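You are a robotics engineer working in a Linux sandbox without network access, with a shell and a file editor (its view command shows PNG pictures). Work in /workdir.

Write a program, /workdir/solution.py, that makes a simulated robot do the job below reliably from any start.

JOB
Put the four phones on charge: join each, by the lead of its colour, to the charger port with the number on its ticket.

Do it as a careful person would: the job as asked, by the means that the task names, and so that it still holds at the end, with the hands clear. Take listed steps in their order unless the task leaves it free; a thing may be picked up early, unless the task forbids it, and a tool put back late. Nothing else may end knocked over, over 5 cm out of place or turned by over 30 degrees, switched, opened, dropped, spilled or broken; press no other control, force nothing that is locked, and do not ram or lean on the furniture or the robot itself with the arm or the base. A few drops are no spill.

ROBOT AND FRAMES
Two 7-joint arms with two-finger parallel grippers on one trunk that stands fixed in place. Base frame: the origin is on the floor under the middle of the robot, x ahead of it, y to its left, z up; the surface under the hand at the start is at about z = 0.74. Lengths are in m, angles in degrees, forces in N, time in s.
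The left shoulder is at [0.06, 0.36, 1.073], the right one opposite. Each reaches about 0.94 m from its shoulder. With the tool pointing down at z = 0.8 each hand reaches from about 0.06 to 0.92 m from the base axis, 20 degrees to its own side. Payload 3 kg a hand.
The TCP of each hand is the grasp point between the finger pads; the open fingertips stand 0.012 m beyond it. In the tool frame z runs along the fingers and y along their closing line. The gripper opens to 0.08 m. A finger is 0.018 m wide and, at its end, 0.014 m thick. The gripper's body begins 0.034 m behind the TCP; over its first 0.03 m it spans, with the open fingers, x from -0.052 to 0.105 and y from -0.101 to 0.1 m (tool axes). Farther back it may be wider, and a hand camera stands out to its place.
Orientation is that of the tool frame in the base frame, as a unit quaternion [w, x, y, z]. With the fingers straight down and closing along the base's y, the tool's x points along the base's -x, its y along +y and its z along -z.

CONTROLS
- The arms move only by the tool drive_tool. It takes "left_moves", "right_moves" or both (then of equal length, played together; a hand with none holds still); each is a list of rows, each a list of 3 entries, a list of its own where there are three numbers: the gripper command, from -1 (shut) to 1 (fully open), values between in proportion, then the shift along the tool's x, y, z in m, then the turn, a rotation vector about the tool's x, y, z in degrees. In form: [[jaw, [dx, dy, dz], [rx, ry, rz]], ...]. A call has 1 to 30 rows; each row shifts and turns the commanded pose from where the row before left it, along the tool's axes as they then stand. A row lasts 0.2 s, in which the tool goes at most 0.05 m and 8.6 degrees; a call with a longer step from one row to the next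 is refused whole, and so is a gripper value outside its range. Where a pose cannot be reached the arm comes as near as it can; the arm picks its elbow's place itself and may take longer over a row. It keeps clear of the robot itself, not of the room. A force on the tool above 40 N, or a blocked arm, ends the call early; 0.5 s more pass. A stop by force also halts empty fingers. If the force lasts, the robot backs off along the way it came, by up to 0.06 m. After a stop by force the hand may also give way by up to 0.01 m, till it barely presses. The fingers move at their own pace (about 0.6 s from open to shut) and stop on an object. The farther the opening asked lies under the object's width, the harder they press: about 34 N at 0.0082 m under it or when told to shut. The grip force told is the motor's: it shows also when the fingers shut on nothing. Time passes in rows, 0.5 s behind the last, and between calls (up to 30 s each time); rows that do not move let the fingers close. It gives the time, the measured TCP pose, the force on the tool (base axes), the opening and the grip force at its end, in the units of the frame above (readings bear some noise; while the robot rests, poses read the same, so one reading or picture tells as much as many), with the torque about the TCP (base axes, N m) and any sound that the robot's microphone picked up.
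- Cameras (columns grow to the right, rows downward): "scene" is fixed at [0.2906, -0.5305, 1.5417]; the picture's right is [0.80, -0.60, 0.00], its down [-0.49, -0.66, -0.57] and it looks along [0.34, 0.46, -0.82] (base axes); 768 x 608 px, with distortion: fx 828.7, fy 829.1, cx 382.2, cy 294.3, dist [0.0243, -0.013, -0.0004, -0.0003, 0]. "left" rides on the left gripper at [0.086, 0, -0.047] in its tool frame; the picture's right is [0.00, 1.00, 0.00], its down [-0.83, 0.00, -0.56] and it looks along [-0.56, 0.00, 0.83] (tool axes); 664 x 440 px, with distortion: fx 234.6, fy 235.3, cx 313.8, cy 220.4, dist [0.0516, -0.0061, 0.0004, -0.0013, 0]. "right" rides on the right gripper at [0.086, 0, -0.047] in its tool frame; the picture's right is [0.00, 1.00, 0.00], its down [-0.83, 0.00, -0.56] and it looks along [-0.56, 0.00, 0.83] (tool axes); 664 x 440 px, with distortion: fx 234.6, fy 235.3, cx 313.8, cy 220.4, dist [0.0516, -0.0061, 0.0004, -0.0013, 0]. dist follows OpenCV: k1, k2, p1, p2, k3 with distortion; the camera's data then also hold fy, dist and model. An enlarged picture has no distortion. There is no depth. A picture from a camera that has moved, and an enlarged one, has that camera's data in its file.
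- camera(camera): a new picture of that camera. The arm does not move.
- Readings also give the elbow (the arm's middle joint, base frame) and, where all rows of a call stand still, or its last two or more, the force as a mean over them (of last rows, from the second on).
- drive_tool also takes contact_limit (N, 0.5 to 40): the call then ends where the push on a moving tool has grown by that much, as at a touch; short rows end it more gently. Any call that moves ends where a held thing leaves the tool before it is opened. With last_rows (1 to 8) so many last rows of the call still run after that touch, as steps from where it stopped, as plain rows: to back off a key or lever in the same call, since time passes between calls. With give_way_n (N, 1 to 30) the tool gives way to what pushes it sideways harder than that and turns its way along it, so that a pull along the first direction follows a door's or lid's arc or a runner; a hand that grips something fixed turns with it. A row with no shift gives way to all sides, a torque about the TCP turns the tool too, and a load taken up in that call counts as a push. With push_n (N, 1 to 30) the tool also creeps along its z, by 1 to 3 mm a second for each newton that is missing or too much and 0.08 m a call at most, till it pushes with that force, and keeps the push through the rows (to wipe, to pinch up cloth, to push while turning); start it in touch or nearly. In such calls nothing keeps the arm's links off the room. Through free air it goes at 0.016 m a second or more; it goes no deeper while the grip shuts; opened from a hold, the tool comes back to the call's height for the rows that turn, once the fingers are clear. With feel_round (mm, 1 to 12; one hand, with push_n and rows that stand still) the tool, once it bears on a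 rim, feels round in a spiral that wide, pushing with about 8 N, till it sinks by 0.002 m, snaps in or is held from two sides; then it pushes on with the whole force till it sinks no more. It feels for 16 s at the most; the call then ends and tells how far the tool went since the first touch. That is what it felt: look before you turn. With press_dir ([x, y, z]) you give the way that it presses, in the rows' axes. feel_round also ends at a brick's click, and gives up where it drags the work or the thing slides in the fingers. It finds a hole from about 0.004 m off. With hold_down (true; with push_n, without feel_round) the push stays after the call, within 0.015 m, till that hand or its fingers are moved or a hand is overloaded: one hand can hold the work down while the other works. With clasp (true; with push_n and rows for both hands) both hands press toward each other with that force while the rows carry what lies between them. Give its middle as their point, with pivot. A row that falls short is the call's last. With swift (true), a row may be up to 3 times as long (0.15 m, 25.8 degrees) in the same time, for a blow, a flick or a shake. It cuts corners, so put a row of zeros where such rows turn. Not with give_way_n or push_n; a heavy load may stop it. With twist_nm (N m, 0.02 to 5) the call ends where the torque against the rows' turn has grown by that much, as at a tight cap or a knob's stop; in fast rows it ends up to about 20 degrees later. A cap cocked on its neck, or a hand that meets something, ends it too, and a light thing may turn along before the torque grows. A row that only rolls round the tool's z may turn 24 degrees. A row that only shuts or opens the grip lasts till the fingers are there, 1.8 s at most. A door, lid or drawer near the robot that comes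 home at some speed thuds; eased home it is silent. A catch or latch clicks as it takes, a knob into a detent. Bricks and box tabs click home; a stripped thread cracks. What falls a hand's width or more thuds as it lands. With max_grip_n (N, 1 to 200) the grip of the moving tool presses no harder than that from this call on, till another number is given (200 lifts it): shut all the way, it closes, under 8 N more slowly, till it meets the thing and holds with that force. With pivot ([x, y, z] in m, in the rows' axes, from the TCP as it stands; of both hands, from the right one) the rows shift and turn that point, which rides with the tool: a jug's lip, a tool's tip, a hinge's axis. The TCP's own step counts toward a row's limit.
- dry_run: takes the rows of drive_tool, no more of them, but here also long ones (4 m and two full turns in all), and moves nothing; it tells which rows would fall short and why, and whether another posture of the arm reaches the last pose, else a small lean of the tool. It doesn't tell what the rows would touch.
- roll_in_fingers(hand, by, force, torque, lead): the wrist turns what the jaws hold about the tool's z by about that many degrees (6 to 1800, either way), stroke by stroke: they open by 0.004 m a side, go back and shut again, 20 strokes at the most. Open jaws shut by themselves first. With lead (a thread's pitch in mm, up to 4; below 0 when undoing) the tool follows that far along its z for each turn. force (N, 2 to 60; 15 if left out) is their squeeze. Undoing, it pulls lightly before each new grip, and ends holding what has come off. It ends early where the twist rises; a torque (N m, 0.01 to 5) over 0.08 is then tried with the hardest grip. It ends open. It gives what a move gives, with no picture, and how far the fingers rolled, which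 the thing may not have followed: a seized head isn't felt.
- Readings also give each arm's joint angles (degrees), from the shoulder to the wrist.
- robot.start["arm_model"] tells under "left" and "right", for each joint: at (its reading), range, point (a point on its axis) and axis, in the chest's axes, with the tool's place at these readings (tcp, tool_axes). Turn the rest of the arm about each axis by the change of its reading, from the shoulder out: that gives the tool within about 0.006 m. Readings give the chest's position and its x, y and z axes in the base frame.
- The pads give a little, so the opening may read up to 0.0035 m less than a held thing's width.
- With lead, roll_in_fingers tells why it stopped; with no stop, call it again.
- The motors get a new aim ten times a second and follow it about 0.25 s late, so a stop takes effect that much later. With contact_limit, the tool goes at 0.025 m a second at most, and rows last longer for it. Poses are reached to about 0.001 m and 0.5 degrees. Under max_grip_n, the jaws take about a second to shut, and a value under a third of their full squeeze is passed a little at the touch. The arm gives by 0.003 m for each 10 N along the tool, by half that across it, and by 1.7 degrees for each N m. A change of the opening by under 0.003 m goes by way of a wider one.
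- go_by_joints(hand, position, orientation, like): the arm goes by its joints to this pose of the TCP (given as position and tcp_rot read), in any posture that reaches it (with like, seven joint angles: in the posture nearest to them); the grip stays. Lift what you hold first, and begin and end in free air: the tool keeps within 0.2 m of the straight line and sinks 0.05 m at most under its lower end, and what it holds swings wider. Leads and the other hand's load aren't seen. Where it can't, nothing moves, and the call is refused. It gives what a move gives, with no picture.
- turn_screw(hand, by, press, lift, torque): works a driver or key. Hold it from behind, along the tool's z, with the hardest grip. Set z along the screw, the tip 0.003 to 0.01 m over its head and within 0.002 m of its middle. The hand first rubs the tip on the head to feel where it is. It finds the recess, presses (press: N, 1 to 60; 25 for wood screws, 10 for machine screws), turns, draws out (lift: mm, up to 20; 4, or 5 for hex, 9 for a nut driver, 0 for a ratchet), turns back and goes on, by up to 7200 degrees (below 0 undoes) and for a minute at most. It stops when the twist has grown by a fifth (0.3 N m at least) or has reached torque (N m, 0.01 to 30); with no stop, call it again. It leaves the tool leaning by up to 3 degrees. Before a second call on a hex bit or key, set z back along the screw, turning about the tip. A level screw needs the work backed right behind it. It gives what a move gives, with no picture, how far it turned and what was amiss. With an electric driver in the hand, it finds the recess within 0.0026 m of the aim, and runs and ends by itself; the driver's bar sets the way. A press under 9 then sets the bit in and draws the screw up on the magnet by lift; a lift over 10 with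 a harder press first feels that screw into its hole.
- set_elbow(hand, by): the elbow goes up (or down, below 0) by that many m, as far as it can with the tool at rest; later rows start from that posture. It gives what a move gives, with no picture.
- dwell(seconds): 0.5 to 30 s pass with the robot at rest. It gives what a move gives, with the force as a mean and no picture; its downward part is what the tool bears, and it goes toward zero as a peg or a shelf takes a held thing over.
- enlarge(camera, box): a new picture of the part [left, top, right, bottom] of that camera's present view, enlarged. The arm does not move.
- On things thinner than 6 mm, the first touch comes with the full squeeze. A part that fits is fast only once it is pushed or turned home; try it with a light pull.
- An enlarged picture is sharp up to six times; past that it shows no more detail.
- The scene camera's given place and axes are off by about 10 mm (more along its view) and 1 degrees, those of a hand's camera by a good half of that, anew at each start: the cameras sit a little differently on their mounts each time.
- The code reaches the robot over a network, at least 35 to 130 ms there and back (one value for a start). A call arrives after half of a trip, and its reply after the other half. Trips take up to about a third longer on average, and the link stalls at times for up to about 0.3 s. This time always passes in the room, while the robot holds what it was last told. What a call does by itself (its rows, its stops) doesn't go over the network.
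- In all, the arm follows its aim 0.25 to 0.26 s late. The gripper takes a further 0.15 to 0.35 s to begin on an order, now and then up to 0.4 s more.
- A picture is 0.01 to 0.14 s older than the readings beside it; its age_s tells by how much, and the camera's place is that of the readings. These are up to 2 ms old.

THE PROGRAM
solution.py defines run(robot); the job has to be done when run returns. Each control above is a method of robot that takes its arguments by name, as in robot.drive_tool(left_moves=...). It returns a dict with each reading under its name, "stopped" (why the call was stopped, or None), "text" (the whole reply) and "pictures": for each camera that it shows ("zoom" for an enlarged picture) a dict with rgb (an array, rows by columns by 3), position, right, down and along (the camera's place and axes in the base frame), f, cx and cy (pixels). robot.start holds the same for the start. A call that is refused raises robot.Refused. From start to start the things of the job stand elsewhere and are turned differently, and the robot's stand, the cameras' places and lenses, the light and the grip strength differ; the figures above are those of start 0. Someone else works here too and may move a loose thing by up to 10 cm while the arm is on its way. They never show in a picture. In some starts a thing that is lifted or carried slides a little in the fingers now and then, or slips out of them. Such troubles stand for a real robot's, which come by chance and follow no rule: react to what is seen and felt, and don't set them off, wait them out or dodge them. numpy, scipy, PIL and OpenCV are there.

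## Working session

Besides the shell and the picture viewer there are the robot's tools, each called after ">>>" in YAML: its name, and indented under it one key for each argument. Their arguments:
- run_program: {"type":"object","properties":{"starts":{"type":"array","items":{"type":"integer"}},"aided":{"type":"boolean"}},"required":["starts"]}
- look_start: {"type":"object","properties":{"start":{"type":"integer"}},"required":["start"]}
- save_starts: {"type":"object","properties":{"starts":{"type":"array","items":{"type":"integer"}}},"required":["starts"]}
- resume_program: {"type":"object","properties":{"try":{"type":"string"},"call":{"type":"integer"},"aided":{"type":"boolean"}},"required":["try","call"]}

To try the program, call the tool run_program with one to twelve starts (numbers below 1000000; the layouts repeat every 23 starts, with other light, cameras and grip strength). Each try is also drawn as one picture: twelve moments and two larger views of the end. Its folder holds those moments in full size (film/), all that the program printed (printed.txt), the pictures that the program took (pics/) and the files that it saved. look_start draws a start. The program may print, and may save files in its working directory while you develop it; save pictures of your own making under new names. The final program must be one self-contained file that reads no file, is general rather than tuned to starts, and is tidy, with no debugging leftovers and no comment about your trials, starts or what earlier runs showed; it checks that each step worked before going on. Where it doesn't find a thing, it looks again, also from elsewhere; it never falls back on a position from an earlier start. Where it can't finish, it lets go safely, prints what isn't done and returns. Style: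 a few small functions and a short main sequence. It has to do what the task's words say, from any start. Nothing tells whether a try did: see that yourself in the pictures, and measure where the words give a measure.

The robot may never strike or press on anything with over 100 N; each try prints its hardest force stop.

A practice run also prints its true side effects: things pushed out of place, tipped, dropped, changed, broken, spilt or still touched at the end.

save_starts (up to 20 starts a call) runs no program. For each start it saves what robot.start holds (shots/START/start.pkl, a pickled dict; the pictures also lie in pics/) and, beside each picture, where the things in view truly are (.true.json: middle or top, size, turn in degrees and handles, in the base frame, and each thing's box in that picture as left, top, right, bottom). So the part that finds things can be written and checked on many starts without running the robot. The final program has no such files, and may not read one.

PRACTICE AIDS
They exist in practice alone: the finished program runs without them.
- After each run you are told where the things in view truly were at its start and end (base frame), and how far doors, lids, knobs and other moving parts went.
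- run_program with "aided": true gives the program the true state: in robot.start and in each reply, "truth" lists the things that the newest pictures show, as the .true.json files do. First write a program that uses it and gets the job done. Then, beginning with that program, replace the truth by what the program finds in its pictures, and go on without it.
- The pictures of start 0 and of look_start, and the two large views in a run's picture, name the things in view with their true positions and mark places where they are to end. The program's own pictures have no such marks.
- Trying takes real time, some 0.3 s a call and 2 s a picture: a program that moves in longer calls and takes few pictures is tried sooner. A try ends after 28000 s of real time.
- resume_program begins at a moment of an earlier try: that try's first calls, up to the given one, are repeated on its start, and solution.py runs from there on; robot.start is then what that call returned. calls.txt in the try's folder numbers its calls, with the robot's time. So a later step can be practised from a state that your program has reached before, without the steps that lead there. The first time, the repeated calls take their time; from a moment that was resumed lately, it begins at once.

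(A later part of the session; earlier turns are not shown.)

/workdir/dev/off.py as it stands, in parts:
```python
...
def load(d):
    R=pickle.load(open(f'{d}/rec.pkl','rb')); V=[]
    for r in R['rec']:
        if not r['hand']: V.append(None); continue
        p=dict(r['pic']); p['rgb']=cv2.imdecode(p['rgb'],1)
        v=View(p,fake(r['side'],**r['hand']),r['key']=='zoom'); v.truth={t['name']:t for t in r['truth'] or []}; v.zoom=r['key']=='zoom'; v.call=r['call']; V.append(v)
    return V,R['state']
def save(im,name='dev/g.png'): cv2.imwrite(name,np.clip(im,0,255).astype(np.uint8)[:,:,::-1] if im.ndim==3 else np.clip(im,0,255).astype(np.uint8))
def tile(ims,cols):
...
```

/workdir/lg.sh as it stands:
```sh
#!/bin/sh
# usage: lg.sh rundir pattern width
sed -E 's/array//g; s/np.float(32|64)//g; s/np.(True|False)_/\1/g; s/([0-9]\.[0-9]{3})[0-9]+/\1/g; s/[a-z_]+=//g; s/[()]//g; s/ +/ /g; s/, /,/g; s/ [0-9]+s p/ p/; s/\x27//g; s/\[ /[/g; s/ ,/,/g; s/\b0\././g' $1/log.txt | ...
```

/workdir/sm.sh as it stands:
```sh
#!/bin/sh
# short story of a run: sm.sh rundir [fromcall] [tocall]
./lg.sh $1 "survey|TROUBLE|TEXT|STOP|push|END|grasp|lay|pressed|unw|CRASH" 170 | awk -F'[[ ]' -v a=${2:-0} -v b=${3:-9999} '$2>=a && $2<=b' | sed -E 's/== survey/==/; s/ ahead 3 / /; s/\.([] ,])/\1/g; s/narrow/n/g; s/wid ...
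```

>>> run_program:
  starts: [0,1,3,10]
  aided: true

```text
start 0: the program ran to its end; ended at 2038 s after 1283 calls; force stops 0; side effects: none; picture: runs/017_start0/film.png
truly, at the start (base frame, m): red charging lead middle [0.616, 0.138, 0.742]; wide red plug middle [0.699, 0.113, 0.744], turned -126.0 degrees; narrow red plug middle [0.665, 0.067, 0.744], turned -126.0 degrees; yellow charging lead middle [0.597, -0.253, 0.743]; wide yellow plug middle [0.691, -0.257, 0.745], turned -111.0 degrees; narrow yellow plug middle [0.656, -0.311, 0.744], turned -113.0 degrees; blue charging lead middle [0.56, 0.287, 0.741]; wide blue plug middle [0.647, 0.289, 0.744], turned -107.0 degrees; narrow blue plug middle [0.63, 0.236, 0.744], turned -107.0 degrees; green charging lead middle [0.594, -0.161, 0.743]; wide green plug middle [0.632, -0.088, 0.744], turned -53.0 degrees; narrow green plug middle [0.688, -0.13, 0.744], turned -56.0 degrees
truly, at the end (base frame, m): red charging lead middle [0.666, 0.066, 0.765]; wide red plug middle [0.747, -0.022, 0.786], turned 90.0 degrees; narrow red plug middle [0.747, 0.206, 0.786], turned -90.0 degrees; yellow charging lead middle [0.656, 0.013, 0.761]; wide yellow plug middle [0.747, -0.058, 0.786], turned 89.0 degrees; narrow yellow plug middle [0.747, 0.102, 0.786], turned 90.0 degrees; blue charging lead middle [0.657, -0.112, 0.758]; wide blue plug middle [0.747, 0.013, 0.786], turned -90.0 degrees; narrow blue plug middle [0.747, -0.183, 0.786], turned -90.0 degrees; green charging lead middle [0.677, -0.195, 0.772]; wide green plug middle [0.747, -0.094, 0.785], turned 90.0 degrees; narrow green plug middle [0.747, -0.287, 0.786], turned 90.0 degrees

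start 1: the program ran to its end; ended at 1559 s after 916 calls; force stops 0; side effects: none; picture: runs/017_start1/film.png
truly, at the start (base frame, m): red charging lead middle [0.616, -0.012, 0.743]; wide red plug middle [0.697, 0.021, 0.744], turned -87.0 degrees; narrow red plug middle [0.699, -0.035, 0.744], turned -87.0 degrees; yellow charging lead middle [0.561, -0.364, 0.741]; wide yellow plug middle [0.648, -0.359, 0.744], turned -107.0 degrees; narrow yellow plug middle [0.632, -0.413, 0.744], turned -106.0 degrees; blue charging lead middle [0.589, 0.124, 0.743]; wide blue plug middle [0.667, 0.164, 0.744], turned -83.0 degrees; narrow blue plug middle [0.673, 0.108, 0.745], turned -83.0 degrees; green charging lead middle [0.574, -0.212, 0.743]; wide green plug middle [0.665, -0.179, 0.744], turned -86.0 degrees; narrow green plug middle [0.653, -0.249, 0.744], turned -95.0 degrees
truly, at the end (base frame, m): red charging lead middle [0.662, 0.028, 0.762]; wide red plug middle [0.747, -0.072, 0.785], turned 91.0 degrees; narrow red plug middle [0.747, 0.157, 0.786], turned -90.0 degrees; yellow charging lead middle [0.658, -0.025, 0.762]; wide yellow plug middle [0.747, -0.108, 0.786], turned 90.0 degrees; narrow yellow plug middle [0.747, 0.053, 0.786], turned 91.0 degrees; blue charging lead middle [0.585, -0.014, 0.752]; wide blue plug middle [0.637, -0.179, 0.748], turned 6.0 degrees; narrow blue plug middle [0.646, 0.118, 0.751], turned -124.0 degrees; green charging lead middle [0.662, -0.236, 0.756]; wide green plug middle [0.747, -0.144, 0.786], turned -90.0 degrees; narrow green plug middle [0.747, -0.337, 0.786], turned -90.0 degrees
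Not done: the narrow blue plug is not in its port.
Not done: the wide blue plug is not in its port.

start 3: the program ran to its end; ended at 1257 s after 821 calls; force stops 0; side effects: none; picture: runs/017_start3/film.png
truly, at the start (base frame, m): red charging lead middle [0.601, 0.048, 0.742]; wide red plug middle [0.684, 0.023, 0.744], turned -126.0 degrees; narrow red plug middle [0.651, -0.022, 0.744], turned -126.0 degrees; yellow charging lead middle [0.703, -0.457, 0.742]; wide yellow plug middle [0.759, -0.391, 0.744], turned -59.0 degrees; narrow yellow plug middle [0.788, -0.438, 0.744], turned -59.0 degrees; blue charging lead middle [0.632, 0.269, 0.742]; wide blue plug middle [0.717, 0.283, 0.744], turned -99.0 degrees; narrow blue plug middle [0.708, 0.228, 0.744], turned -99.0 degrees; green charging lead middle [0.619, -0.15, 0.742]; wide green plug middle [0.689, -0.099, 0.744], turned -72.0 degrees; narrow green plug middle [0.706, -0.152, 0.744], turned -72.0 degrees
truly, at the end (base frame, m): red charging lead middle [0.67, 0.055, 0.764]; wide red plug middle [0.747, -0.022, 0.785], turned 90.0 degrees; narrow red plug middle [0.747, 0.207, 0.786], turned -90.0 degrees; yellow charging lead middle [0.681, 0.047, 0.779]; wide yellow plug middle [0.747, -0.058, 0.786], turned -90.0 degrees; narrow yellow plug middle [0.747, 0.103, 0.786], turned 91.0 degrees; blue charging lead middle [0.661, -0.112, 0.763]; wide blue plug middle [0.747, 0.014, 0.786], turned -90.0 degrees; narrow blue plug middle [0.747, -0.183, 0.786], turned -90.0 degrees; green charging lead middle [0.662, -0.185, 0.755]; wide green plug middle [0.747, -0.094, 0.785], turned -89.0 degrees; narrow green plug middle [0.747, -0.287, 0.786], turned -91.0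 degrees

start 10: the program ran to its end; ended at 832 s after 539 calls; force stops 1, the hardest at 40 N; side effects: none; picture: runs/017_start10/film.png
truly, at the start (base frame, m): red charging lead middle [0.584, 0.087, 0.742]; wide red plug middle [0.67, 0.072, 0.744], turned -119.0 degrees; narrow red plug middle [0.643, 0.023, 0.744], turned -119.0 degrees; yellow charging lead middle [0.595, -0.285, 0.743]; wide yellow plug middle [0.689, -0.29, 0.748], turned -108.0 degrees; narrow yellow plug middle [0.658, -0.334, 0.744], turned -109.0 degrees; blue charging lead middle [0.556, 0.175, 0.742]; wide blue plug middle [0.614, 0.237, 0.744], turned -60.0 degrees; narrow blue plug middle [0.642, 0.194, 0.744], turned -62.0 degrees; green charging lead middle [0.664, -0.22, 0.742]; wide green plug middle [0.744, -0.185, 0.744], turned -85.0 degrees; narrow green plug middle [0.748, -0.241, 0.744], turned -85.0 degrees
truly, at the end (base frame, m): red charging lead middle [0.67, 0.06, 0.765]; wide red plug middle [0.747, -0.022, 0.786], turned 90.0 degrees; narrow red plug middle [0.747, 0.206, 0.786], turned -90.0 degrees; yellow charging lead middle [0.659, 0.02, 0.767]; wide yellow plug middle [0.747, -0.058, 0.786], turned 90.0 degrees; narrow yellow plug middle [0.747, 0.103, 0.786], turned 90.0 degrees; blue charging lead middle [0.66, -0.083, 0.759]; wide blue plug middle [0.747, 0.013, 0.786], turned -90.0 degrees; narrow blue plug middle [0.747, -0.183, 0.785], turned -90.0 degrees; green charging lead middle [0.663, -0.191, 0.756]; wide green plug middle [0.747, -0.094, 0.786], turned -90.0 degrees; narrow green plug middle [0.747, -0.287, 0.786], turned -90.0 degrees
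solution.py:482: RuntimeWarning: divide by zero encountered in log
  profile = np.median(np.log(view.sample(points, view.rgb + 20)[0]), axis=1)
```

```bash
cd /workdir && grep -h edge runs/017_*/log.txt; for s in 0 10; do ./sm.sh runs/017_start$s; done
```

```text
[62 92s p19] edge -0.212
[72 106s p22] close Plug(colour='blue', kind='narrow', place=array([0.6309, 0.235 , 0.7443]), yaw=np.float64(-18.0), misfit=np.float32(0.10311908), on_edge=False) [0.29, 0.35, 0.1, 0.37] ('TRUE', array([-0.9 , 1. , -0.2762]), np.float64(1.0), 90, [0.74, 0.748])
[93 140s p25] close Plug(colour='red', kind='narrow', place=array([0.6665, 0.0667, 0.7443]), yaw=np.float64(-36.0), misfit=np.float32(0.09202211), on_edge=False) [0.28, 0.34, 0.09, 0.35] ('TRUE', array([-1.5 , 0.3 , -0.2762]), np.float64(0.0), 90, [0.74, 0.748])
[125 200s p29] close Plug(colour='red', kind='wide', place=array([ 0.6401, -0.0176, 0.7434]), yaw=np.float64(-48.0), misfit=np.float32(0.08924291), on_edge=False) [0.09, 0.44] ('TRUE', array([-0.1 , 0.6 , 0.551]), np.float64(-180.0), 90, [0.74, 0.749])
[152 242s p33] close Plug(colour='yellow', kind='narrow', place=array([ 0.6571, -0.3115, 0.7434]), yaw=np.float64(-22.5), misfit=np.float32(0.11964085), on_edge=False) [0.27, 0.34, 0.12, 0.36] ('TRUE', array([-1.1 , 0.5 , 0.551]), np.float64(-0.5), 90, [0.74, 0.748])
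[175 278s p36] close Plug(colour='green', kind='narrow', place=array([ 0.689 , -0.1295, 0.7434]), yaw=np.float64(34.5), misfit=np.float32(0.10194687), on_edge=False) [0.3, 0.35, 0.1, 0.34] ('TRUE', array([-1. , -0.5 , 0.551]), np.float64(-0.5), 90, [0.74, 0.748])
[206 340s p40] close Plug(colour='green', kind='wide', place=array([ 0.796 , -0.1764, 0.7434]), yaw=np.float64(-24.0), misfit=np.float32(0.27494156), on_edge=False) [0.27, 0.34] ('TRUE', array([-100. , 45.4 , 7.551]), np.float64(-43.0), 65, [0.737, 0.764])
[209 342s p41] close Plug(colour='green', kind='wide', place=array([ 0.78 , -0.1684, 0.7474]), yaw=np.float64(144.0), misfit=np.float32(0.07324893), on_edge=True) [0.15, 0.07] ('TRUE', array([-84. , 37.4 , 3.551]), np.float64(149.0), 65, [0.737, 0.764])
[212 345s p42] close Plug(colour='green', kind='wide', place=array([ 0.7795, -0.1724, 0.7474]), yaw=np.float64(145.5), misfit=np.float32(0.06518565), on_edge=True) [0.14, 0.07] ('TRUE', array([-83.5 , 41.4 , 3.551]), np.float64(147.5), 65, [0.737, 0.764])
[224 366s p45] close Plug(colour='green', kind='wide', place=array([ 0.6955, -0.1315, 0.7434]), yaw=np.float64(111.0), misfit=np.float32(0.089795314), on_edge=False) [0.09, 0.43] ('TRUE', array([0.5 , 0.5 , 7.551]), np.float64(-178.0), 65, [0.737, 0.764])
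[236 387s p48] close Plug(colour='green', kind='wide', place=array([ 0.6956, -0.1313, 0.7434]), yaw=np.float64(112.5), misfit=np.float32(0.08520837), on_edge=False) [0.09, 0.43] ('TRUE', array([0.4 , 0.3 , 7.551]), np.float64(-179.5), 65, [0.737, 0.764])
[248 407s p51] close Plug(colour='green', kind='wide', place=array([ 0.6955, -0.1314, 0.7434]), yaw=np.float64(112.5), misfit=np.float32(0.08606666), on_edge=False) [0.09, 0.43] ('TRUE', array([0.5 , 0.4 , 7.551]), np.float64(-179.5), 65, [0.737, 0.764])
[293 496s p58] close Plug(colour='green', kind='wide', place=array([0.6391, 0.1195, 0.7434]), yaw=np.float64(54.0), misfit=np.float32(0.1011958), on_edge=False) [0.1, 0.38, 0.29, 0.39] ('TRUE', array([-1.1 , -1.5 , 5.551]), np.float64(175.0), 80, [0.738, 0.759])
[305 516s p61] close Plug(colour='green', kind='wide', place=array([0.6391, 0.1193, 0.7434]), yaw=np.float64(54.0), misfit=np.float32(0.10429342), on_edge=False) [0.1, 0.38, 0.29, 0.4] ('TRUE', array([-1.1 , -1.3 , 5.551]), np.float64(175.0), 80, [0.738, 0.759])
[317 538s p64] close Plug(colour='green', kind='wide', place=array([0.6393, 0.119 , 0.7434]), yaw=np.float64(54.0), misfit=np.float32(0.09938535), on_edge=False) [0.1, 0.38, 0.28, 0.4] ('TRUE', array([-1.3 , -1. , 5.551]), np.float64(175.0), 80, [0.738, 0.759])
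[329 560s p67] close Plug(colour='green', kind='wide', place=array([0.6391, 0.119 , 0.7434]), yaw=np.float64(54.0), misfit=np.float32(0.09949397), on_edge=False) [0.1, 0.38, 0.29, 0.4] ('TRUE', array([-1.1 , -1. , 5.551]), np.float64(175.0), 80, [0.738, 0.759])
[353 602s p73] close Plug(colour='green', kind='wide', place=array([0.6392, 0.1194, 0.7434]), yaw=np.float64(54.0), misfit=np.float32(0.10148578), on_edge=False) [0.1, 0.38, 0.29, 0.4] ('TRUE', array([-1.2 , -1.4 , 5.551]), np.float64(175.0), 80, [0.738, 0.759])
[365 625s p76] close Plug(colour='green', kind='wide', place=array([0.6389, 0.1191, 0.7434]), yaw=np.float64(54.0), misfit=np.float32(0.09879321), on_edge=False) [0.1, 0.38, 0.28, 0.39] ('TRUE', array([-0.9 , -1.1 , 5.551]), np.float64(175.0), 80, [0.738, 0.759])
[377 646s p79] close Plug(colour='green', kind='narrow', place=array([ 0.6012, -0.1953, 0.7434]), yaw=np.float64(-22.5), misfit=np.float32(0.10392841), on_edge=False) [0.29, 0.35, 0.1, 0.35] ('TRUE', array([-0.2 , 0.3 , 6.551]), np.float64(0.5), 62, [0.737, 0.762])
[453 768s p87] close Plug(colour='yellow', kind='wide', place=array([0.6386, 0.0687, 0.7443]), yaw=np.float64(-81.0), misfit=np.float32(0.14263797), on_edge=False) [0.14, 0.44, 0.36, 0.49] ('TRUE', array([ 0.4 , -0.7 , 1.7238]), np.float64(-179.0), 89, [0.74, 0.753])
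[479 820s p90] close Plug(colour='yellow', kind='wide', place=array([0.736 , 0.0756, 0.7443]), yaw=np.float64(-145.5), misfit=np.float32(0.8254218), on_edge=False) [0.83, 0.81, 0.83, 0.83] ('TRUE', array([51. , 20.4 , 51.7238]), np.float64(-53.5), 90, [0.792, 0.801])
[491 839s p93] close Plug(colour='yellow', kind='narrow', place=array([0.6739, 0.177 , 0.7443]), yaw=np.float64(33.0), misfit=np.float32(0.19104671), on_edge=False) [0.33, 0.37, 0.19, 0.38] ('TRUE', array([-0.9 , 0. , -0.2762]), np.float64(-178.0), 90, [0.74, 0.748])
[519 879s p97] close Plug(colour='yellow', kind='wide', place=array([0.717 , 0.1109, 0.7443]), yaw=np.float64(1.5), misfit=np.float32(0.25546315), on_edge=False) [0.26, 0.43] ('TRUE', array([-0. , 0.1 , 0.7238]), np.float64(177.5), 86, [0.739, 0.751])
[531 896s p100] close Plug(colour='yellow', kind='wide', place=array([0.7172, 0.111 , 0.7443]), yaw=np.float64(1.5), misfit=np.float32(0.25341648), on_edge=False) [0.25, 0.44] ('TRUE', array([-0.2 , 0. , 0.7238]), np.float64(177.5), 86, [0.739, 0.751])
[543 915s p103] close Plug(colour='yellow', kind='wide', place=array([0.7172, 0.1108, 0.7443]), yaw=np.float64(0.0), misfit=np.float32(0.24643181), on_edge=False) [0.25, 0.44] ('TRUE', array([-0.2 , 0.2 , 0.7238]), np.float64(179.0), 86, [0.739, 0.751])
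[555 933s p106] close Plug(colour='yellow', kind='wide', place=array([0.7174, 0.111 , 0.7443]), yaw=np.float64(1.5), misfit=np.float32(0.24580874), on_edge=False) [0.25, 0.44] ('TRUE', array([-0.4 , 0. , 0.7238]), np.float64(177.5), 86, [0.739, 0.751])
[599 1016s p113] close Plug(colour='yellow', kind='wide', place=array([ 0.6834, -0.144 , 0.7443]), yaw=np.float64(-90.0), misfit=np.float32(0.112296015), on_edge=False) [0.11, 0.22, 0.27, 0.32] ('TRUE', array([-0.4 , 0. , 0.7238]), np.float64(-180.0), 88, [0.74, 0.749])
[623 1050s p116] close Plug(colour='yellow', kind='wide', place=array([ 0.6286, -0.1954, 0.7434]), yaw=np.float64(-49.5), misfit=np.float32(0.10103837), on_edge=False) [0.1, 0.44, 0.29, 0.47] ('TRUE', array([ 0.4 , -0.6 , 0.551]), np.float64(178.5), 89, [0.74, 0.749])
[650 1090s p120] close Plug(colour='yellow', kind='narrow', place=array([0.6913, 0.0156, 0.7443]), yaw=np.float64(34.5), misfit=np.float32(0.12101488), on_edge=False) [0.12, 0.27] ('TRUE', array([-1.3 , -0.6 , -0.2762]), np.float64(-179.5), 90, [0.74, 0.748])
[676 1127s p124] close Plug(colour='blue', kind='wide', place=array([0.6475, 0.2901, 0.7443]), yaw=np.float64(-21.0), misfit=np.float32(0.1332248), on_edge=False) [0.13, 0.49, 0.34, 0.5] ('TRUE', array([-0.5 , -0.1 , -0.2762]), np.float64(-1.0), 90, [0.74, 0.749])
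[710 1192s p128] close Plug(colour='blue', kind='narrow', place=array([ 0.6736, -0.1615, 0.7434]), yaw=np.float64(-81.0), misfit=np.float32(0.08896566), on_edge=False) [0.09, 0.36] ('TRUE', array([-0.6 , 1.5 , 2.551]), np.float64(-1.0), 83, [0.739, 0.752])
[731 1226s p131] close Plug(colour='blue', kind='narrow', place=array([ 0.7957, -0.2052, 0.7434]), yaw=np.float64(-115.5), misfit=np.float32(0.48872313), on_edge=False) [0.49, 0.49] ('TRUE', array([-75.7 , -58.8 , 5.551]), np.float64(62.5), 74, [0.738, 0.761])
[734 1228s p132] close Plug(colour='blue', kind='narrow', place=array([ 0.8087, -0.2022, 0.7434]), yaw=np.float64(-156.0), misfit=np.float32(0.4981662), on_edge=False) [0.5, 0.5] ('TRUE', array([-88.7 , -62.8 , 5.551]), np.float64(104.0), 73, [0.738, 0.761])
[746 1249s p135] close Plug(colour='blue', kind='narrow', place=array([ 0.7209, -0.2656, 0.7434]), yaw=np.float64(-58.5), misfit=np.float32(0.09356204), on_edge=False) [0.09, 0.4] ('TRUE', array([-0.9 , 0.6 , 5.551]), np.float64(6.5), 73, [0.738, 0.761])
[764 1279s p138] close Plug(colour='blue', kind='narrow', place=array([ 0.7245, -0.2677, 0.7434]), yaw=np.float64(-57.0), misfit=np.float32(0.0798872), on_edge=False) [0.08, 0.35] ('TRUE', array([-0.5 , 0.7 , 1.551]), np.float64(0.0), 84, [0.739, 0.751])
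[836 1397s p149] close Plug(colour='blue', kind='narrow', place=array([ 0.6246, -0.1986, 0.7434]), yaw=np.float64(-42.0), misfit=np.float32(0.0843696), on_edge=False) [0.08, 0.34] ('TRUE', array([-0.6 , 0.6 , 2.551]), np.float64(1.0), 79, [0.739, 0.754])
[865 1438s p153] close Plug(colour='green', kind='wide', place=array([ 0.6469, -0.0985, 0.7434]), yaw=np.float64(61.5), misfit=np.float32(0.0897757), on_edge=False) [0.09, 0.44, 0.27, 0.45] ('TRUE', array([0.1 , 0.5 , 0.551]), np.float64(-1.5), 90, [0.74, 0.748])
[888 1470s p156] close Plug(colour='green', kind='narrow', place=array([ 0.6819, -0.2972, 0.7434]), yaw=np.float64(-58.5), misfit=np.float32(0.1000505), on_edge=False) [0.3, 0.34, 0.1, 0.35] ('TRUE', array([-0.9 , 1.2 , 0.551]), np.float64(-179.5), 90, [0.74, 0.748])
[915 1509s p160] close Plug(colour='green', kind='wide', place=array([ 0.6832, -0.1079, 0.7434]), yaw=np.float64(66.0), misfit=np.float32(0.09089301), on_edge=False) [0.09, 0.44] ('TRUE', array([0.8 , 0.9 , 0.551]), np.float64(-1.0), 90, [0.74, 0.749])
[936 1539s p163] close Plug(colour='green', kind='wide', place=array([ 0.7958, -0.319 , 0.7434]), yaw=np.float64(168.0), misfit=np.float32(0.48690927), on_edge=False) [0.49, 0.48] ('TRUE', array([ 35.2 , -10. , 81.551]), np.float64(-67.0), 42, [0.803, 0.847])
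[939 1542s p164] close Plug(colour='green', kind='wide', place=array([ 0.8098, -0.3215, 0.7434]), yaw=np.float64(162.0), misfit=np.float32(0.4861226), on_edge=False) [0.49, 0.48] ('TRUE', array([17.2 , 3.5 , 79.551]), np.float64(-61.0), 37, [0.8, 0.845])
[942 1544s p165] close Plug(colour='green', kind='wide', place=array([ 0.8268, -0.3195, 0.7434]), yaw=np.float64(130.5), misfit=np.float32(0.46412763), on_edge=False) [0.46, 0.41] ('TRUE', array([ 0.2 , -1.5 , 81.551]), np.float64(-29.5), 38, [0.803, 0.848])
[1005 1620s p176] close Plug(colour='blue', kind='narrow', place=array([ 0.7391, -0.048 , 0.7434]), yaw=np.float64(-141.0), misfit=np.float32(0.49626064), on_edge=False) [0.5, 0.5] ('TRUE', array([ 17.9 , -189. , 10.551]), np.float64(143.0), 51, [0.737, 0.771])
[1017 1638s p179] close Plug(colour='blue', kind='narrow', place=array([ 0.7456, -0.0473, 0.7434]), yaw=np.float64(19.5), misfit=np.float32(0.49625933), on_edge=False) [0.5, 0.5] ('TRUE', array([ 11.4 , -189.7 , 10.551]), np.float64(-17.5), 51, [0.737, 0.771])
[1029 1656s p182] close Plug(colour='blue', kind='narrow', place=array([ 0.739 , -0.0496, 0.7434]), yaw=np.float64(-144.0), misfit=np.float32(0.496601), on_edge=False) [0.5, 0.5] ('TRUE', array([ 18. , -187.4 , 10.551]), np.float64(146.0), 51, [0.737, 0.771])
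[1041 1675s p185] close Plug(colour='blue', kind='narrow', place=array([ 0.7382, -0.0474, 0.7434]), yaw=np.float64(-139.5), misfit=np.float32(0.49580142), on_edge=False) [0.5, 0.5] ('TRUE', array([ 18.8 , -189.6 , 10.551]), np.float64(141.5), 51, [0.737, 0.771])
[1116 1800s p197] close Plug(colour='blue', kind='narrow', place=array([ 0.6527, -0.2071, 0.7434]), yaw=np.float64(-33.0), misfit=np.float32(0.08179754), on_edge=False) [0.08, 0.36] ('TRUE', array([-0.7 , 1.1 , 1.551]), np.float64(1.0), 84, [0.739, 0.751])
[1140 1838s p201] close Plug(colour='green', kind='wide', place=array([ 0.6019, -0.4243, 0.7434]), yaw=np.float64(49.5), misfit=np.float32(0.10337708), on_edge=False) [0.1, 0.47] ('TRUE', array([0.1 , 0.3 , 1.551]), np.float64(178.5), 90, [0.74, 0.749])
[1200 1936s p212] close Plug(colour='green', kind='wide', place=array([0.6301, 0.1282, 0.7434]), yaw=np.float64(10.5), misfit=np.float32(0.114638984), on_edge=False) [0.11, 0.38, 0.25, 0.41] ('TRUE', array([0.9 , 0.8 , 0.551]), np.float64(-179.5), 90, [0.74, 0.749])
[1231 1977s p216] close Plug(colour='green', kind='narrow', place=array([ 0.6901, -0.1393, 0.7434]), yaw=np.float64(-37.5), misfit=np.float32(0.10225024), on_edge=False) [0.1, 0.34] ('TRUE', array([-0.1 , 0.3 , 0.551]), np.float64(179.5), 90, [0.74, 0.748])
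[62 88s p19] edge -0.212
[72 104s p22] close Plug(colour='blue', kind='narrow', place=array([0.6743, 0.1084, 0.7438]), yaw=np.float64(7.5), misfit=np.float32(0.11982174), on_edge=False) [0.3, 0.24, 0.12, 0.26] ('TRUE', array([-1.3 , -0.4 , 1.2253]), np.float64(-0.5), 87, [0.74, 0.75])
[94 142s p25] close Plug(colour='red', kind='narrow', place=array([ 0.7004, -0.0303, 0.7444]), yaw=np.float64(-24.0), misfit=np.float32(0.12728906), on_edge=False) [0.3, 0.36, 0.13, 0.37] ('TRUE', array([-1.4 , 0.3 , -0.4115]), np.float64(0.0), 90, [0.74, 0.748])
[122 197s p29] close Plug(colour='red', kind='wide', place=array([ 0.6408, -0.0493, 0.7438]), yaw=np.float64(-43.5), misfit=np.float32(0.096427865), on_edge=False) [0.1, 0.44] ('TRUE', array([ 0.2 , -0.7 , 0.2253]), np.float64(-179.5), 90, [0.74, 0.749])
[151 241s p33] close Plug(colour='green', kind='narrow', place=array([ 0.6533, -0.2489, 0.7438]), yaw=np.float64(-6.0), misfit=np.float32(0.12457359), on_edge=False) [0.31, 0.35, 0.12, 0.35] ('TRUE', array([-0.3 , -0.1 , 0.2253]), np.float64(1.0), 90, [0.74, 0.749])
[182 299s p37] close Plug(colour='green', kind='wide', place=array([ 0.649 , -0.1388, 0.7438]), yaw=np.float64(84.0), misfit=np.float32(0.11573399), on_edge=False) [0.12, 0.43] ('TRUE', array([ 0. , -0.2 , 0.2253]), np.float64(-1.0), 90, [0.74, 0.748])
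[208 340s p41] close Plug(colour='blue', kind='narrow', place=array([0.657 , 0.0908, 0.7438]), yaw=np.float64(60.0), misfit=np.float32(0.11697794), on_edge=False) [0.31, 0.24, 0.12, 0.26] ('TRUE', array([ 0. , -0.8 , 0.2253]), np.float64(1.0), 90, [0.74, 0.748])
[229 383s p44] close Plug(colour='yellow', kind='wide', place=array([ 0.6481, -0.3596, 0.7438]), yaw=np.float64(-16.5), misfit=np.float32(0.15924035), on_edge=False) [0.16, 0.49, 0.31, 0.52] ('TRUE', array([-0.1 , 0.6 , 0.2253]), np.float64(-0.5), 90, [0.74, 0.748])
[259 451s p47] close Plug(colour='yellow', kind='wide', place=array([0.6604, 0.2283, 0.7444]), yaw=np.float64(-7.5), misfit=np.float32(0.31243938), on_edge=False) [0.31, 0.58, 0.48, 0.6] ('TRUE', array([ 0.6 , -0.3 , -0.4115]), np.float64(0.5), 90, [0.74, 0.748])
[287 502s p50] close Plug(colour='yellow', kind='narrow', place=array([0.6354, 0.2212, 0.7444]), yaw=np.float64(72.0), misfit=np.float32(0.2926145), on_edge=False) [0.42, 0.43, 0.29, 0.44] ('TRUE', array([-0.4 , -1.2 , -0.4115]), np.float64(-180.0), 90, [0.74, 0.748])
< truncated lines 61-102 >
...RUE', array([-0.8 , 0.4 , 1.4731]), np.float64(0.0), 85, [0.739, 0.751])
[408 651s p74] close Plug(colour='blue', kind='narrow', place=array([ 0.6851, -0.11 , 0.7435]), yaw=np.float64(-36.0), misfit=np.float32(0.08733796), on_edge=False) [0.09, 0.37] ('TRUE', array([-1.1 , 1. , 1.4731]), np.float64(0.0), 85, [0.739, 0.751])
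[420 669s p77] close Plug(colour='blue', kind='narrow', place=array([ 0.685 , -0.1097, 0.7435]), yaw=np.float64(-36.0), misfit=np.float32(0.08575666), on_edge=False) [0.09, 0.38] ('TRUE', array([-1. , 0.7 , 1.4731]), np.float64(0.0), 85, [0.739, 0.751])
[491 774s p90] close Plug(colour='blue', kind='narrow', place=array([ 0.6497, -0.1803, 0.7435]), yaw=np.float64(-88.5), misfit=np.float32(0.09161234), on_edge=False) [0.09, 0.39] ('TRUE', array([0.3 , 1.3 , 3.4731]), np.float64(-0.5), 91, [0.741, 0.752])
[62 85s p19] edge -0.212
[72 99s p22] close Plug(colour='blue', kind='narrow', place=array([0.7093, 0.2277, 0.7441]), yaw=np.float64(-9.0), misfit=np.float32(0.11330742), on_edge=False) [0.3, 0.33, 0.11, 0.34] ('TRUE', array([-1.3 , 0.3 , -0.0504]), np.float64(0.0), 90, [0.74, 0.748])
[93 130s p25] close Plug(colour='red', kind='narrow', place=array([ 0.6516, -0.0227, 0.7441]), yaw=np.float64(-36.0), misfit=np.float32(0.11207532), on_edge=False) [0.3, 0.3, 0.11, 0.31] ('TRUE', array([-0.6 , 0.7 , -0.0504]), np.float64(0.0), 90, [0.74, 0.748])
[124 187s p29] close Plug(colour='red', kind='wide', place=array([ 0.6589, -0.1212, 0.7441]), yaw=np.float64(-79.5), misfit=np.float32(0.108891495), on_edge=False) [0.11, 0.29] ('TRUE', array([-0.9 , 0.2 , 2.9496]), np.float64(-174.5), 77, [0.738, 0.756])
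[136 205s p32] close Plug(colour='red', kind='wide', place=array([ 0.6585, -0.1212, 0.7441]), yaw=np.float64(-79.5), misfit=np.float32(0.11007088), on_edge=False) [0.11, 0.29] ('TRUE', array([-0.5 , 0.2 , 2.9496]), np.float64(-174.5), 77, [0.738, 0.756])
[148 226s p35] close Plug(colour='red', kind='wide', place=array([ 0.659 , -0.1213, 0.7441]), yaw=np.float64(-79.5), misfit=np.float32(0.10564669), on_edge=False) [0.11, 0.29] ('TRUE', array([-1. , 0.3 , 2.9496]), np.float64(-174.5), 77, [0.738, 0.756])
[160 246s p38] close Plug(colour='red', kind='wide', place=array([ 0.6586, -0.1211, 0.7441]), yaw=np.float64(-79.5), misfit=np.float32(0.104863234), on_edge=False) [0.1, 0.29] ('TRUE', array([-0.6 , 0.1 , 2.9496]), np.float64(-174.5), 77, [0.738, 0.756])
[205 320s p45] close Plug(colour='red', kind='wide', place=array([0.6467, 0.0558, 0.7441]), yaw=np.float64(-19.5), misfit=np.float32(0.10056286), on_edge=False) [0.1, 0.42] ('TRUE', array([-0.7 , -0.8 , -0.0902]), np.float64(178.5), 90, [0.74, 0.748])
[231 359s p49] close Plug(colour='green', kind='wide', place=array([ 0.6887, -0.0979, 0.7441]), yaw=np.float64(18.0), misfit=np.float32(0.10563297), on_edge=False) [0.11, 0.45, 0.26, 0.47] ('TRUE', array([ 0.3 , -1.1 , -0.0902]), np.float64(0.0), 90, [0.74, 0.748])
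[261 418s p53] close Plug(colour='green', kind='narrow', place=array([ 0.663 , -0.2442, 0.7441]), yaw=np.float64(-61.5), misfit=np.float32(0.11366118), on_edge=False) [0.11, 0.33] ('TRUE', array([-1. , 0.2 , -0.0902]), np.float64(-0.5), 90, [0.74, 0.748])
[287 458s p57] close Plug(colour='yellow', kind='wide', place=array([ 0.7591, -0.3905, 0.7441]), yaw=np.float64(31.5), misfit=np.float32(0.13530757), on_edge=False) [0.14, 0.47, 0.31, 0.48] ('TRUE', array([-0.1 , -0.5 , -0.0902]), np.float64(-0.5), 90, [0.74, 0.748])
[324 525s p61] close Plug(colour='yellow', kind='narrow', place=array([0.644 , 0.1764, 0.7441]), yaw=np.float64(58.5), misfit=np.float32(0.30035836), on_edge=False) [0.3, 0.48] ('TRUE', array([ 0. , -1.4 , -0.0504]), np.float64(178.5), 90, [0.74, 0.748])
[354 565s p65] close Plug(colour='blue', kind='narrow', place=array([0.7292, 0.3361, 0.7441]), yaw=np.float64(33.0), misfit=np.float32(0.09844907), on_edge=False) [0.28, 0.33, 0.1, 0.34] ('TRUE', array([-0.2 , -1.1 , 0.9496]), np.float64(-1.0), 84, [0.739, 0.752])
[380 618s p68] close Plug(colour='blue', kind='wide', place=array([0.6315, 0.1724, 0.7441]), yaw=np.float64(105.0), misfit=np.float32(0.0994091), on_edge=False) [0.1, 0.22, 0.23, 0.33] ('TRUE', array([-0.5 , -0.4 , -0.0902]), np.float64(0.0), 90, [0.74, 0.748])
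[408 658s p72] close Plug(colour='blue', kind='narrow', place=array([ 0.6823, -0.0991, 0.7441]), yaw=np.float64(-36.0), misfit=np.float32(0.08829802), on_edge=False) [0.09, 0.36] ('TRUE', array([-1.3 , 0.1 , 0.9098]), np.float64(-1.0), 84, [0.739, 0.751])
[420 673s p75] close Plug(colour='blue', kind='narrow', place=array([ 0.6827, -0.0993, 0.7441]), yaw=np.float64(-36.0), misfit=np.float32(0.08562716), on_edge=False) [0.09, 0.37] ('TRUE', array([-1.7 , 0.3 , 0.9098]), np.float64(-1.0), 84, [0.739, 0.751])
[432 691s p78] close Plug(colour='blue', kind='narrow', place=array([ 0.6824, -0.0994, 0.7441]), yaw=np.float64(-36.0), misfit=np.float32(0.08906832), on_edge=False) [0.09, 0.35] ('TRUE', array([-1.4 , 0.4 , 0.9098]), np.float64(-1.0), 84, [0.739, 0.751])
[444 708s p81] close Plug(colour='blue', kind='narrow', place=array([ 0.6825, -0.0992, 0.7441]), yaw=np.float64(-36.0), misfit=np.float32(0.08955693), on_edge=False) [0.09, 0.36] ('TRUE', array([-1.5 , 0.2 , 0.9098]), np.float64(-1.0), 84, [0.739, 0.751])
[513 812s p94] close Plug(colour='blue', kind='narrow', place=array([ 0.6469, -0.1577, 0.7441]), yaw=np.float64(-79.5), misfit=np.float32(0.089894965), on_edge=False) [0.09, 0.38] ('TRUE', array([-0.9 , 0.7 , 3.9098]), np.float64(0.5), 90, [0.742, 0.753])
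[535 847s p97] close Plug(colour='blue', kind='narrow', place=array([ 0.684 , -0.1222, 0.7441]), yaw=np.float64(-106.5), misfit=np.float32(0.087332584), on_edge=False) [0.09, 0.38] ('TRUE', array([0. , 1.2 , 0.9098]), np.float64(0.5), 90, [0.74, 0.751])
[547 867s p100] close Plug(colour='blue', kind='narrow', place=array([ 0.6838, -0.1224, 0.7441]), yaw=np.float64(-106.5), misfit=np.float32(0.088945195), on_edge=False) [0.09, 0.38] ('TRUE', array([0.2 , 1.4 , 0.9098]), np.float64(0.5), 90, [0.74, 0.751])
[559 884s p103] close Plug(colour='blue', kind='narrow', place=array([ 0.6842, -0.1222, 0.7441]), yaw=np.float64(-106.5), misfit=np.float32(0.09220972), on_edge=False) [0.09, 0.38] ('TRUE', array([-0.2 , 1.2 , 0.9098]), np.float64(0.5), 90, [0.74, 0.751])
[631 989s p116] close Plug(colour='blue', kind='narrow', place=array([ 0.6488, -0.1533, 0.7441]), yaw=np.float64(-93.0), misfit=np.float32(0.09850086), on_edge=False) [0.1, 0.4] ('TRUE', array([-0.8 , 1.3 , 1.9098]), np.float64(-2.0), 93, [0.739, 0.753])
[653 1022s p119] close Plug(colour='blue', kind='narrow', place=array([ 0.7866, -0.0504, 0.7441]), yaw=np.float64(166.5), misfit=np.float32(0.48529786), on_edge=False) [0.49, 0.48] ('TRUE', array([-143.6 , -246.6 , 5.9098]), np.float64(98.5), 65, [0.737, 0.762])
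[656 1024s p120] close Plug(colour='blue', kind='narrow', place=array([ 0.7851, -0.0454, 0.7441]), yaw=np.float64(-175.5), misfit=np.float32(0.47167197), on_edge=False) [0.47, 0.45] ('TRUE', array([-142.1 , -251.6 , 5.9098]), np.float64(80.5), 65, [0.737, 0.762])
[668 1044s p123] close Plug(colour='blue', kind='narrow', place=array([ 0.6438, -0.2979, 0.7441]), yaw=np.float64(-96.0), misfit=np.float32(0.08749504), on_edge=False) [0.09, 0.38] ('TRUE', array([-0.8 , 0.9 , 5.9098]), np.float64(1.0), 65, [0.737, 0.762])
[687 1070s p126] close Plug(colour='blue', kind='narrow', place=array([ 0.6418, -0.3028, 0.7441]), yaw=np.float64(-100.5), misfit=np.float32(0.12967321), on_edge=False) [0.13, 0.41] ('TRUE', array([0.2 , 0.8 , 3.9098]), np.float64(-1.5), 76, [0.738, 0.757])
[768 1192s p139] close Plug(colour='blue', kind='narrow', place=array([ 0.6012, -0.1982, 0.7441]), yaw=np.float64(-63.0), misfit=np.float32(0.0924285), on_edge=False) [0.09, 0.35] ('TRUE', array([-1.2 , 0.2 , -0.0902]), np.float64(0.0), 89, [0.74, 0.748])

[68 p21] == red 0 [w,[-60,153],-34,.13,n,[-93,107],-34,.15] | l 17 [-18 10 ] ahead 6 False | lay [-58 353]
[89 p24] == red 0 [w,[-60,153],-34,.13,n,[-93,107],-38,.15] | l 0 [-36 10 ] | Ln [-115 35] 67 0 90 | PUSH
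[121 p28] == red 0 [w,[-118,23],-48,.13] | r 0 [-48 10 ] | PUSH
[148 p32] == green 0 [w,[-128,-48],38,.16,n,[-70,-89],34,.16] | r 2 [-23 17 ] | lay [-106 -333]
[171 p35] == green 0 [w,[-128,-48],38,.16,n,[-70,-89],34,.17] | r 0 [34 10 ] | Ln [-115 -65] 71 0 90 | PUSH
[202 p39] == green 0 [w,[54,-119],-21,.18] | TROUBLE cant get at the plug or its lead
[220 p44] == green 1 [w,[-59,-86],138,.2] | TROUBLE cant get at the plug or its lead
[232 p47] == green 2 [w,[-61,-90],122,.15] | TROUBLE cant get at the plug or its lead
[244 p50] == green 3 [w,[-57,-88],134,.17] | TROUBLE cant get at the plug or its lead
[256 p53] == green 4 [w,[57,-86],122,.16] | r 0 [- 10 ] | TEXT [heard: pop] | Ln [-144 164] 65 [-153 -154] 42
[289 p57] == green 0 [w,[-120,157],57,.15,n,[-158,-154],-30,.15] | TROUBLE cant get at the plug or its lead
[301 p60] == green 1 [w,[-120,156],62,.18,n,[-156,-154],-38,.17] | TROUBLE cant get at the plug or its lead
[313 p63] == green 2 [w,[-121,158],51,.14,n,[-158,-156],-18,.16] | TROUBLE cant get at the plug or its lead
[325 p66] == green 3 [w,[-119,158],62,.21,n,[-156,-155],-28,.26] | TROUBLE cant get at the plug or its lead
[337 p69] == green 4 [w,[-121,155],57,.15,n,[-158,-152],-40,.12] | TROUBLE cant get at the plug or its lead
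[349 p72] == green 5 [w,[-120,158],56,.15,n,[-157,-154],-30,.16] | TROUBLE cant get at the plug or its lead
[361 p75] == green 6 [w,[-120,156],62,.19,n,[-156,-154],-38,.17] | TROUBLE cant get at the plug or its lead
[373 p78] == green 7 [w,[-121,158],54,.14,n,[-158,-156],-18,.15] | r 0 [-22 10 ] | Ln [-115 -65] 66 0 52 | PUSH False | PUSH False | PUSH False | PUSH False | PUSH False | lay [-77 -214]
[449 p86] == yellow 0 [w,[-120,108],-81,.15,n,[-139,127],-100,.2] | l 46 [-6  ] ahead 64 False | Lw [-144 204] 59 [-77 25] 42
[475 p89] == yellow 0 [w,[8,135],8,.21,n,[-41,133],-4,.28] | TROUBLE the n yellow plug is not where it was
[487 p92] == yellow 1 [w,[27,97],24,.44,n,[-85,217],33,.18] | l 0 [33 10 ] | PUSH
[515 p96] == yellow 0 [w,[-40,151],2,.25] | TROUBLE cant get at the plug or its lead
[527 p99] == yellow 1 [w,[-40,150],-174,.37] | TROUBLE cant get at the plug or its lead
[539 p102] == yellow 2 [w,[-38,150],0,.2] | TROUBLE cant get at the plug or its lead
[551 p105] == yellow 3 [w,[-41,151],-2,.23] | TROUBLE cant get at the plug or its lead
[563 p108] == yellow 4 [w,[-41,150],-2,.31] | l 0 [- 10 ] | TEXT [heard: pop] | Ln [-115 -144] 55 [-77 65] 41
[595 p112] == yellow 0 [w,[-76,-102],-92,.16,n,[-73,63],-3,.17] | l 44 [-16  ] ahead 52 False | lay [-134 -134]
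[619 p115] == yellow 1 [w,[-130,-155],-51,.16,n,[-67,55],42,.18] | r 0 [-50 10 ] | PUSH
[646 p119] == yellow 0 [n,[-68,57],38,.15] | l 12 [10 10 ] | PUSH
[672 p123] == blue 0 [w,[-111,331],-20,.18,n,[-59,354],9,.18] | l 0 [-21 10 ] | Lw [-125 -154] 59 0 86 | PUSH
[706 p127] == blue 0 [n,[-85,-120],-84,.13] | r 48 [-32 10 ] ahead 48 False | lay [-115 -164]
[727 p130] == blue 1 [n,[19,-149],-44,.25] | TEXT [heard: thud] | TROUBLE cant get at the plug or its lead
[742 p134] == blue 2 [n,[-36,-228],-63,.2] | r 43 [-20  ] ahead 48 False | TROUBLE came down on something
[760 p137] == blue 3 [n,[-33,-229],-60,.18] | r 45 [-4  ] ahead 60 False | lay [-77 -144]
[782 p140] == blue 4 [n,[-67,-168],-51,.13] | l 0 [- 10 ] | TEXT [heard: pop] | Lw [-134 -154] 58 0 111 | PUSH
[832 p148] == blue 0 [n,[-134,-157],-40,.13] | r 7 [-42 17 ] ahead 9 | PUSH
[861 p152] == green 0 [w,[-112,-58],58,.13,n,[-77,-257],-57,.2] | r 44 [4  ] ahead 52 False | lay [-77 -94]
[884 p155] == green 1 [w,[-77,-65],52,.15,n,[-77,-257],-57,.19] | r 6 [-46 10 ] | PUSH
[911 p159] == green 0 [w,[-76,-67],64,.15] | r 42 [27  ] ahead 40 False | lay [-172 -65]
[932 p162] == green 1 [w,[20,-292],-44,.33] | TROUBLE cant get at the plug or its lead | TEXT [heard: pop] | TEXT [heard: thud] | r 0 [- 10 ] | TROUBLE shut on something other than expected | l 0 [- 10 ] | pressed blue,w .015 [.96
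[1001 p175] == blue 0 [n,[-18,-8],30,.52] | TROUBLE cant get at the plug or its lead
[1013 p178] == blue 1 [n,[-17,-5],34,.52] | TROUBLE cant get at the plug or its lead
[1025 p181] == blue 2 [n,[-13,-1],33,.52] | TROUBLE cant get at the plug or its lead
[1037 p184] == blue 3 [n,[-22,-13],28,.53] | TROUBLE cant get at the plug or its lead
[1049 p187] == blue 4 [n,[5,-190],-52,.43] | l 0 [- 10 ] | TEXT [heard: pop] | Lw [-115 -144] 81 0 108 | PUSH | r 0 [- 10 ] | pressed green,n .011 [1.829 .458 -.937]
[1112 p196] == blue 0 [n,[-106,-167],-34,.16] | r 0 [-33 10 ] | PUSH
[1136 p200] == green 3 [w,[-157,-385],46,.18] | TROUBLE cant get at the plug or its lead
[1148 p203] == green 4 [w,[-157,-385],46,.2] | r 0 [- 10 ] | TEXT [heard: pop] | Ln [-134 204] 65 [-87 -94] 45
[1196 p211] == green 0 [w,[-128,169],12,.17,n,[-70,-98],-34,.16] | r 5 [10 10 ] ahead 9 | PUSH
[1227 p215] == green 0 [n,[-69,-99],-34,.18] | r 15 [-14 17 ] | PUSH | END 8 set


[68 p21] == red 0 [w,[-90,112],-27,.13,n,[-115,62],-30,.12] | l 15 [28 10 ] False | lay [-115 333]
[90 p24] == red 0 [w,[-90,112],-28,.13,n,[-116,63],-30,.13] | l 0 [-29 10 ] | Ln [-115 15] 88 0 90 | PUSH
[120 p28] == red 0 [w,[-120,3],-57,.13] | r 0 [-57 10 ] | PUSH
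[146 p32] == green 0 [w,[-15,-145],3,.15,n,[-9,-200],8,.18] | r 40 [-9  ] ahead 28 False | lay [-106 -343]
[167 p35] == green 0 [w,[-15,-145],6,.15,n,[-9,-201],4,.18] | r 7 [6 17 ] ahead 9 | Ln [-115 -65] 68 0 92 | PUSH
[199 p39] == green 0 [w,[-87,-108],60,.16] | r 6 [50 10 ] | STOPPED stopped in row 4 right hand: the force on the tool passed its limit at 40 N the readings are from after the stop; the commanded pose is now the measured | PUSH
[225 p43] == yellow 0 [w,[-74,-274],0,.31,n,[-107,-345],-6,.16] | TROUBLE cant get at the plug or its lead
[237 p46] == yellow 1 [w,[-74,-274],0,.2,n,[-107,-344],-4,.17] | TROUBLE cant get at the plug or its lead
[249 p49] == yellow 2 [w,[-74,-274],2,.32,n,[-106,-344],-3,.15] | r 2 [-4 17 ] | Ln [-144 -25] 36 [-144 154] 40
[275 p52] == yellow 0 [w,[-142,-36],-33,.12,n,[-149,173],34,.16] | l 0 [36 10 ] | PUSH
[303 p56] == yellow 0 [w,[-138,-32],-66,.14] | r 0 [-64 10 ] | PUSH
[329 p60] == blue 0 [w,[-146,276],30,.18,n,[-112,335],45,.14] | l 15 [44 10 ] False | Ln [-125 224] 65 [-77 -75] 41
[355 p63] == blue 0 [w,[-109,188],99,.12,n,[-75,-74],-21,.15] | r 2 [99 10 ] ahead 0 | PUSH
[380 p67] == blue 0 [n,[-75,-69],-39,.14] | TROUBLE cant get at the plug or its lead
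[392 p70] == blue 1 [n,[-74,-69],-40,.16] | TROUBLE cant get at the plug or its lead
[404 p73] == blue 2 [n,[-74,-70],-38,.13] | TROUBLE cant get at the plug or its lead
[416 p76] == blue 3 [n,[-74,-69],-39,.16] | TROUBLE cant get at the plug or its lead
[428 p79] == blue 4 [n,[-74,-69],-42,.14] | l 0 [- 10 ] | TEXT [heard: pop] | Lw [-153 -164] 36 0 110 | PUSH
[487 p89] == blue 0 [n,[-110,-139],-88,.13] | r 6 [-76 10 ] | PUSH | END 8 set
```

```bash
cd /workdir; cat > dev/pm.py <<'E'
import sys,pickle,cv2,numpy as np
# usage: pm.py cols scale [crop] run:idx,idx ... 
cols=int(sys.argv[1]); sc=float(sys.argv[2]); ims=[]; args=sys.argv[3:]; crop=args[0]=='c'; args=args[crop:]
for a in args:
    d,ks=a.split(':'); R=pickle.load(open(f'runs/{d.replace("_","_start")}/rec.pkl','rb'))['rec']
    for k in map(int,ks.split(',')):
        r=R[k-1]; im=cv2.imdecode(r['pic']['rgb'],1)[::-1,::-1,::-1]
        if r['key']!='zoom': im=im[100:,180:520] if crop else im[100:]
        W=340 if crop else 664
        im=cv2.resize(im,(int(W*sc),int(340*sc)),interpolation=cv2.INTER_AREA)
        cv2.putText(im,f"{d[4:]}:{k}{r['side'][0]}",(3,16),0,0.55,(255,255,255),2); ims.append(im)
while len(ims)%cols: ims.append(ims[0]*0)
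cv2.imwrite('dev/g.png',np.vstack([np.hstack(ims[i:i+cols]) for i in range(0,len(ims),cols)]))
E
python dev/pm.py 4 1.0 c 017_0:19,45,58,97,128,135,160,201 017_10:44,68 017_3:29,72
```

```text
(no output)
```

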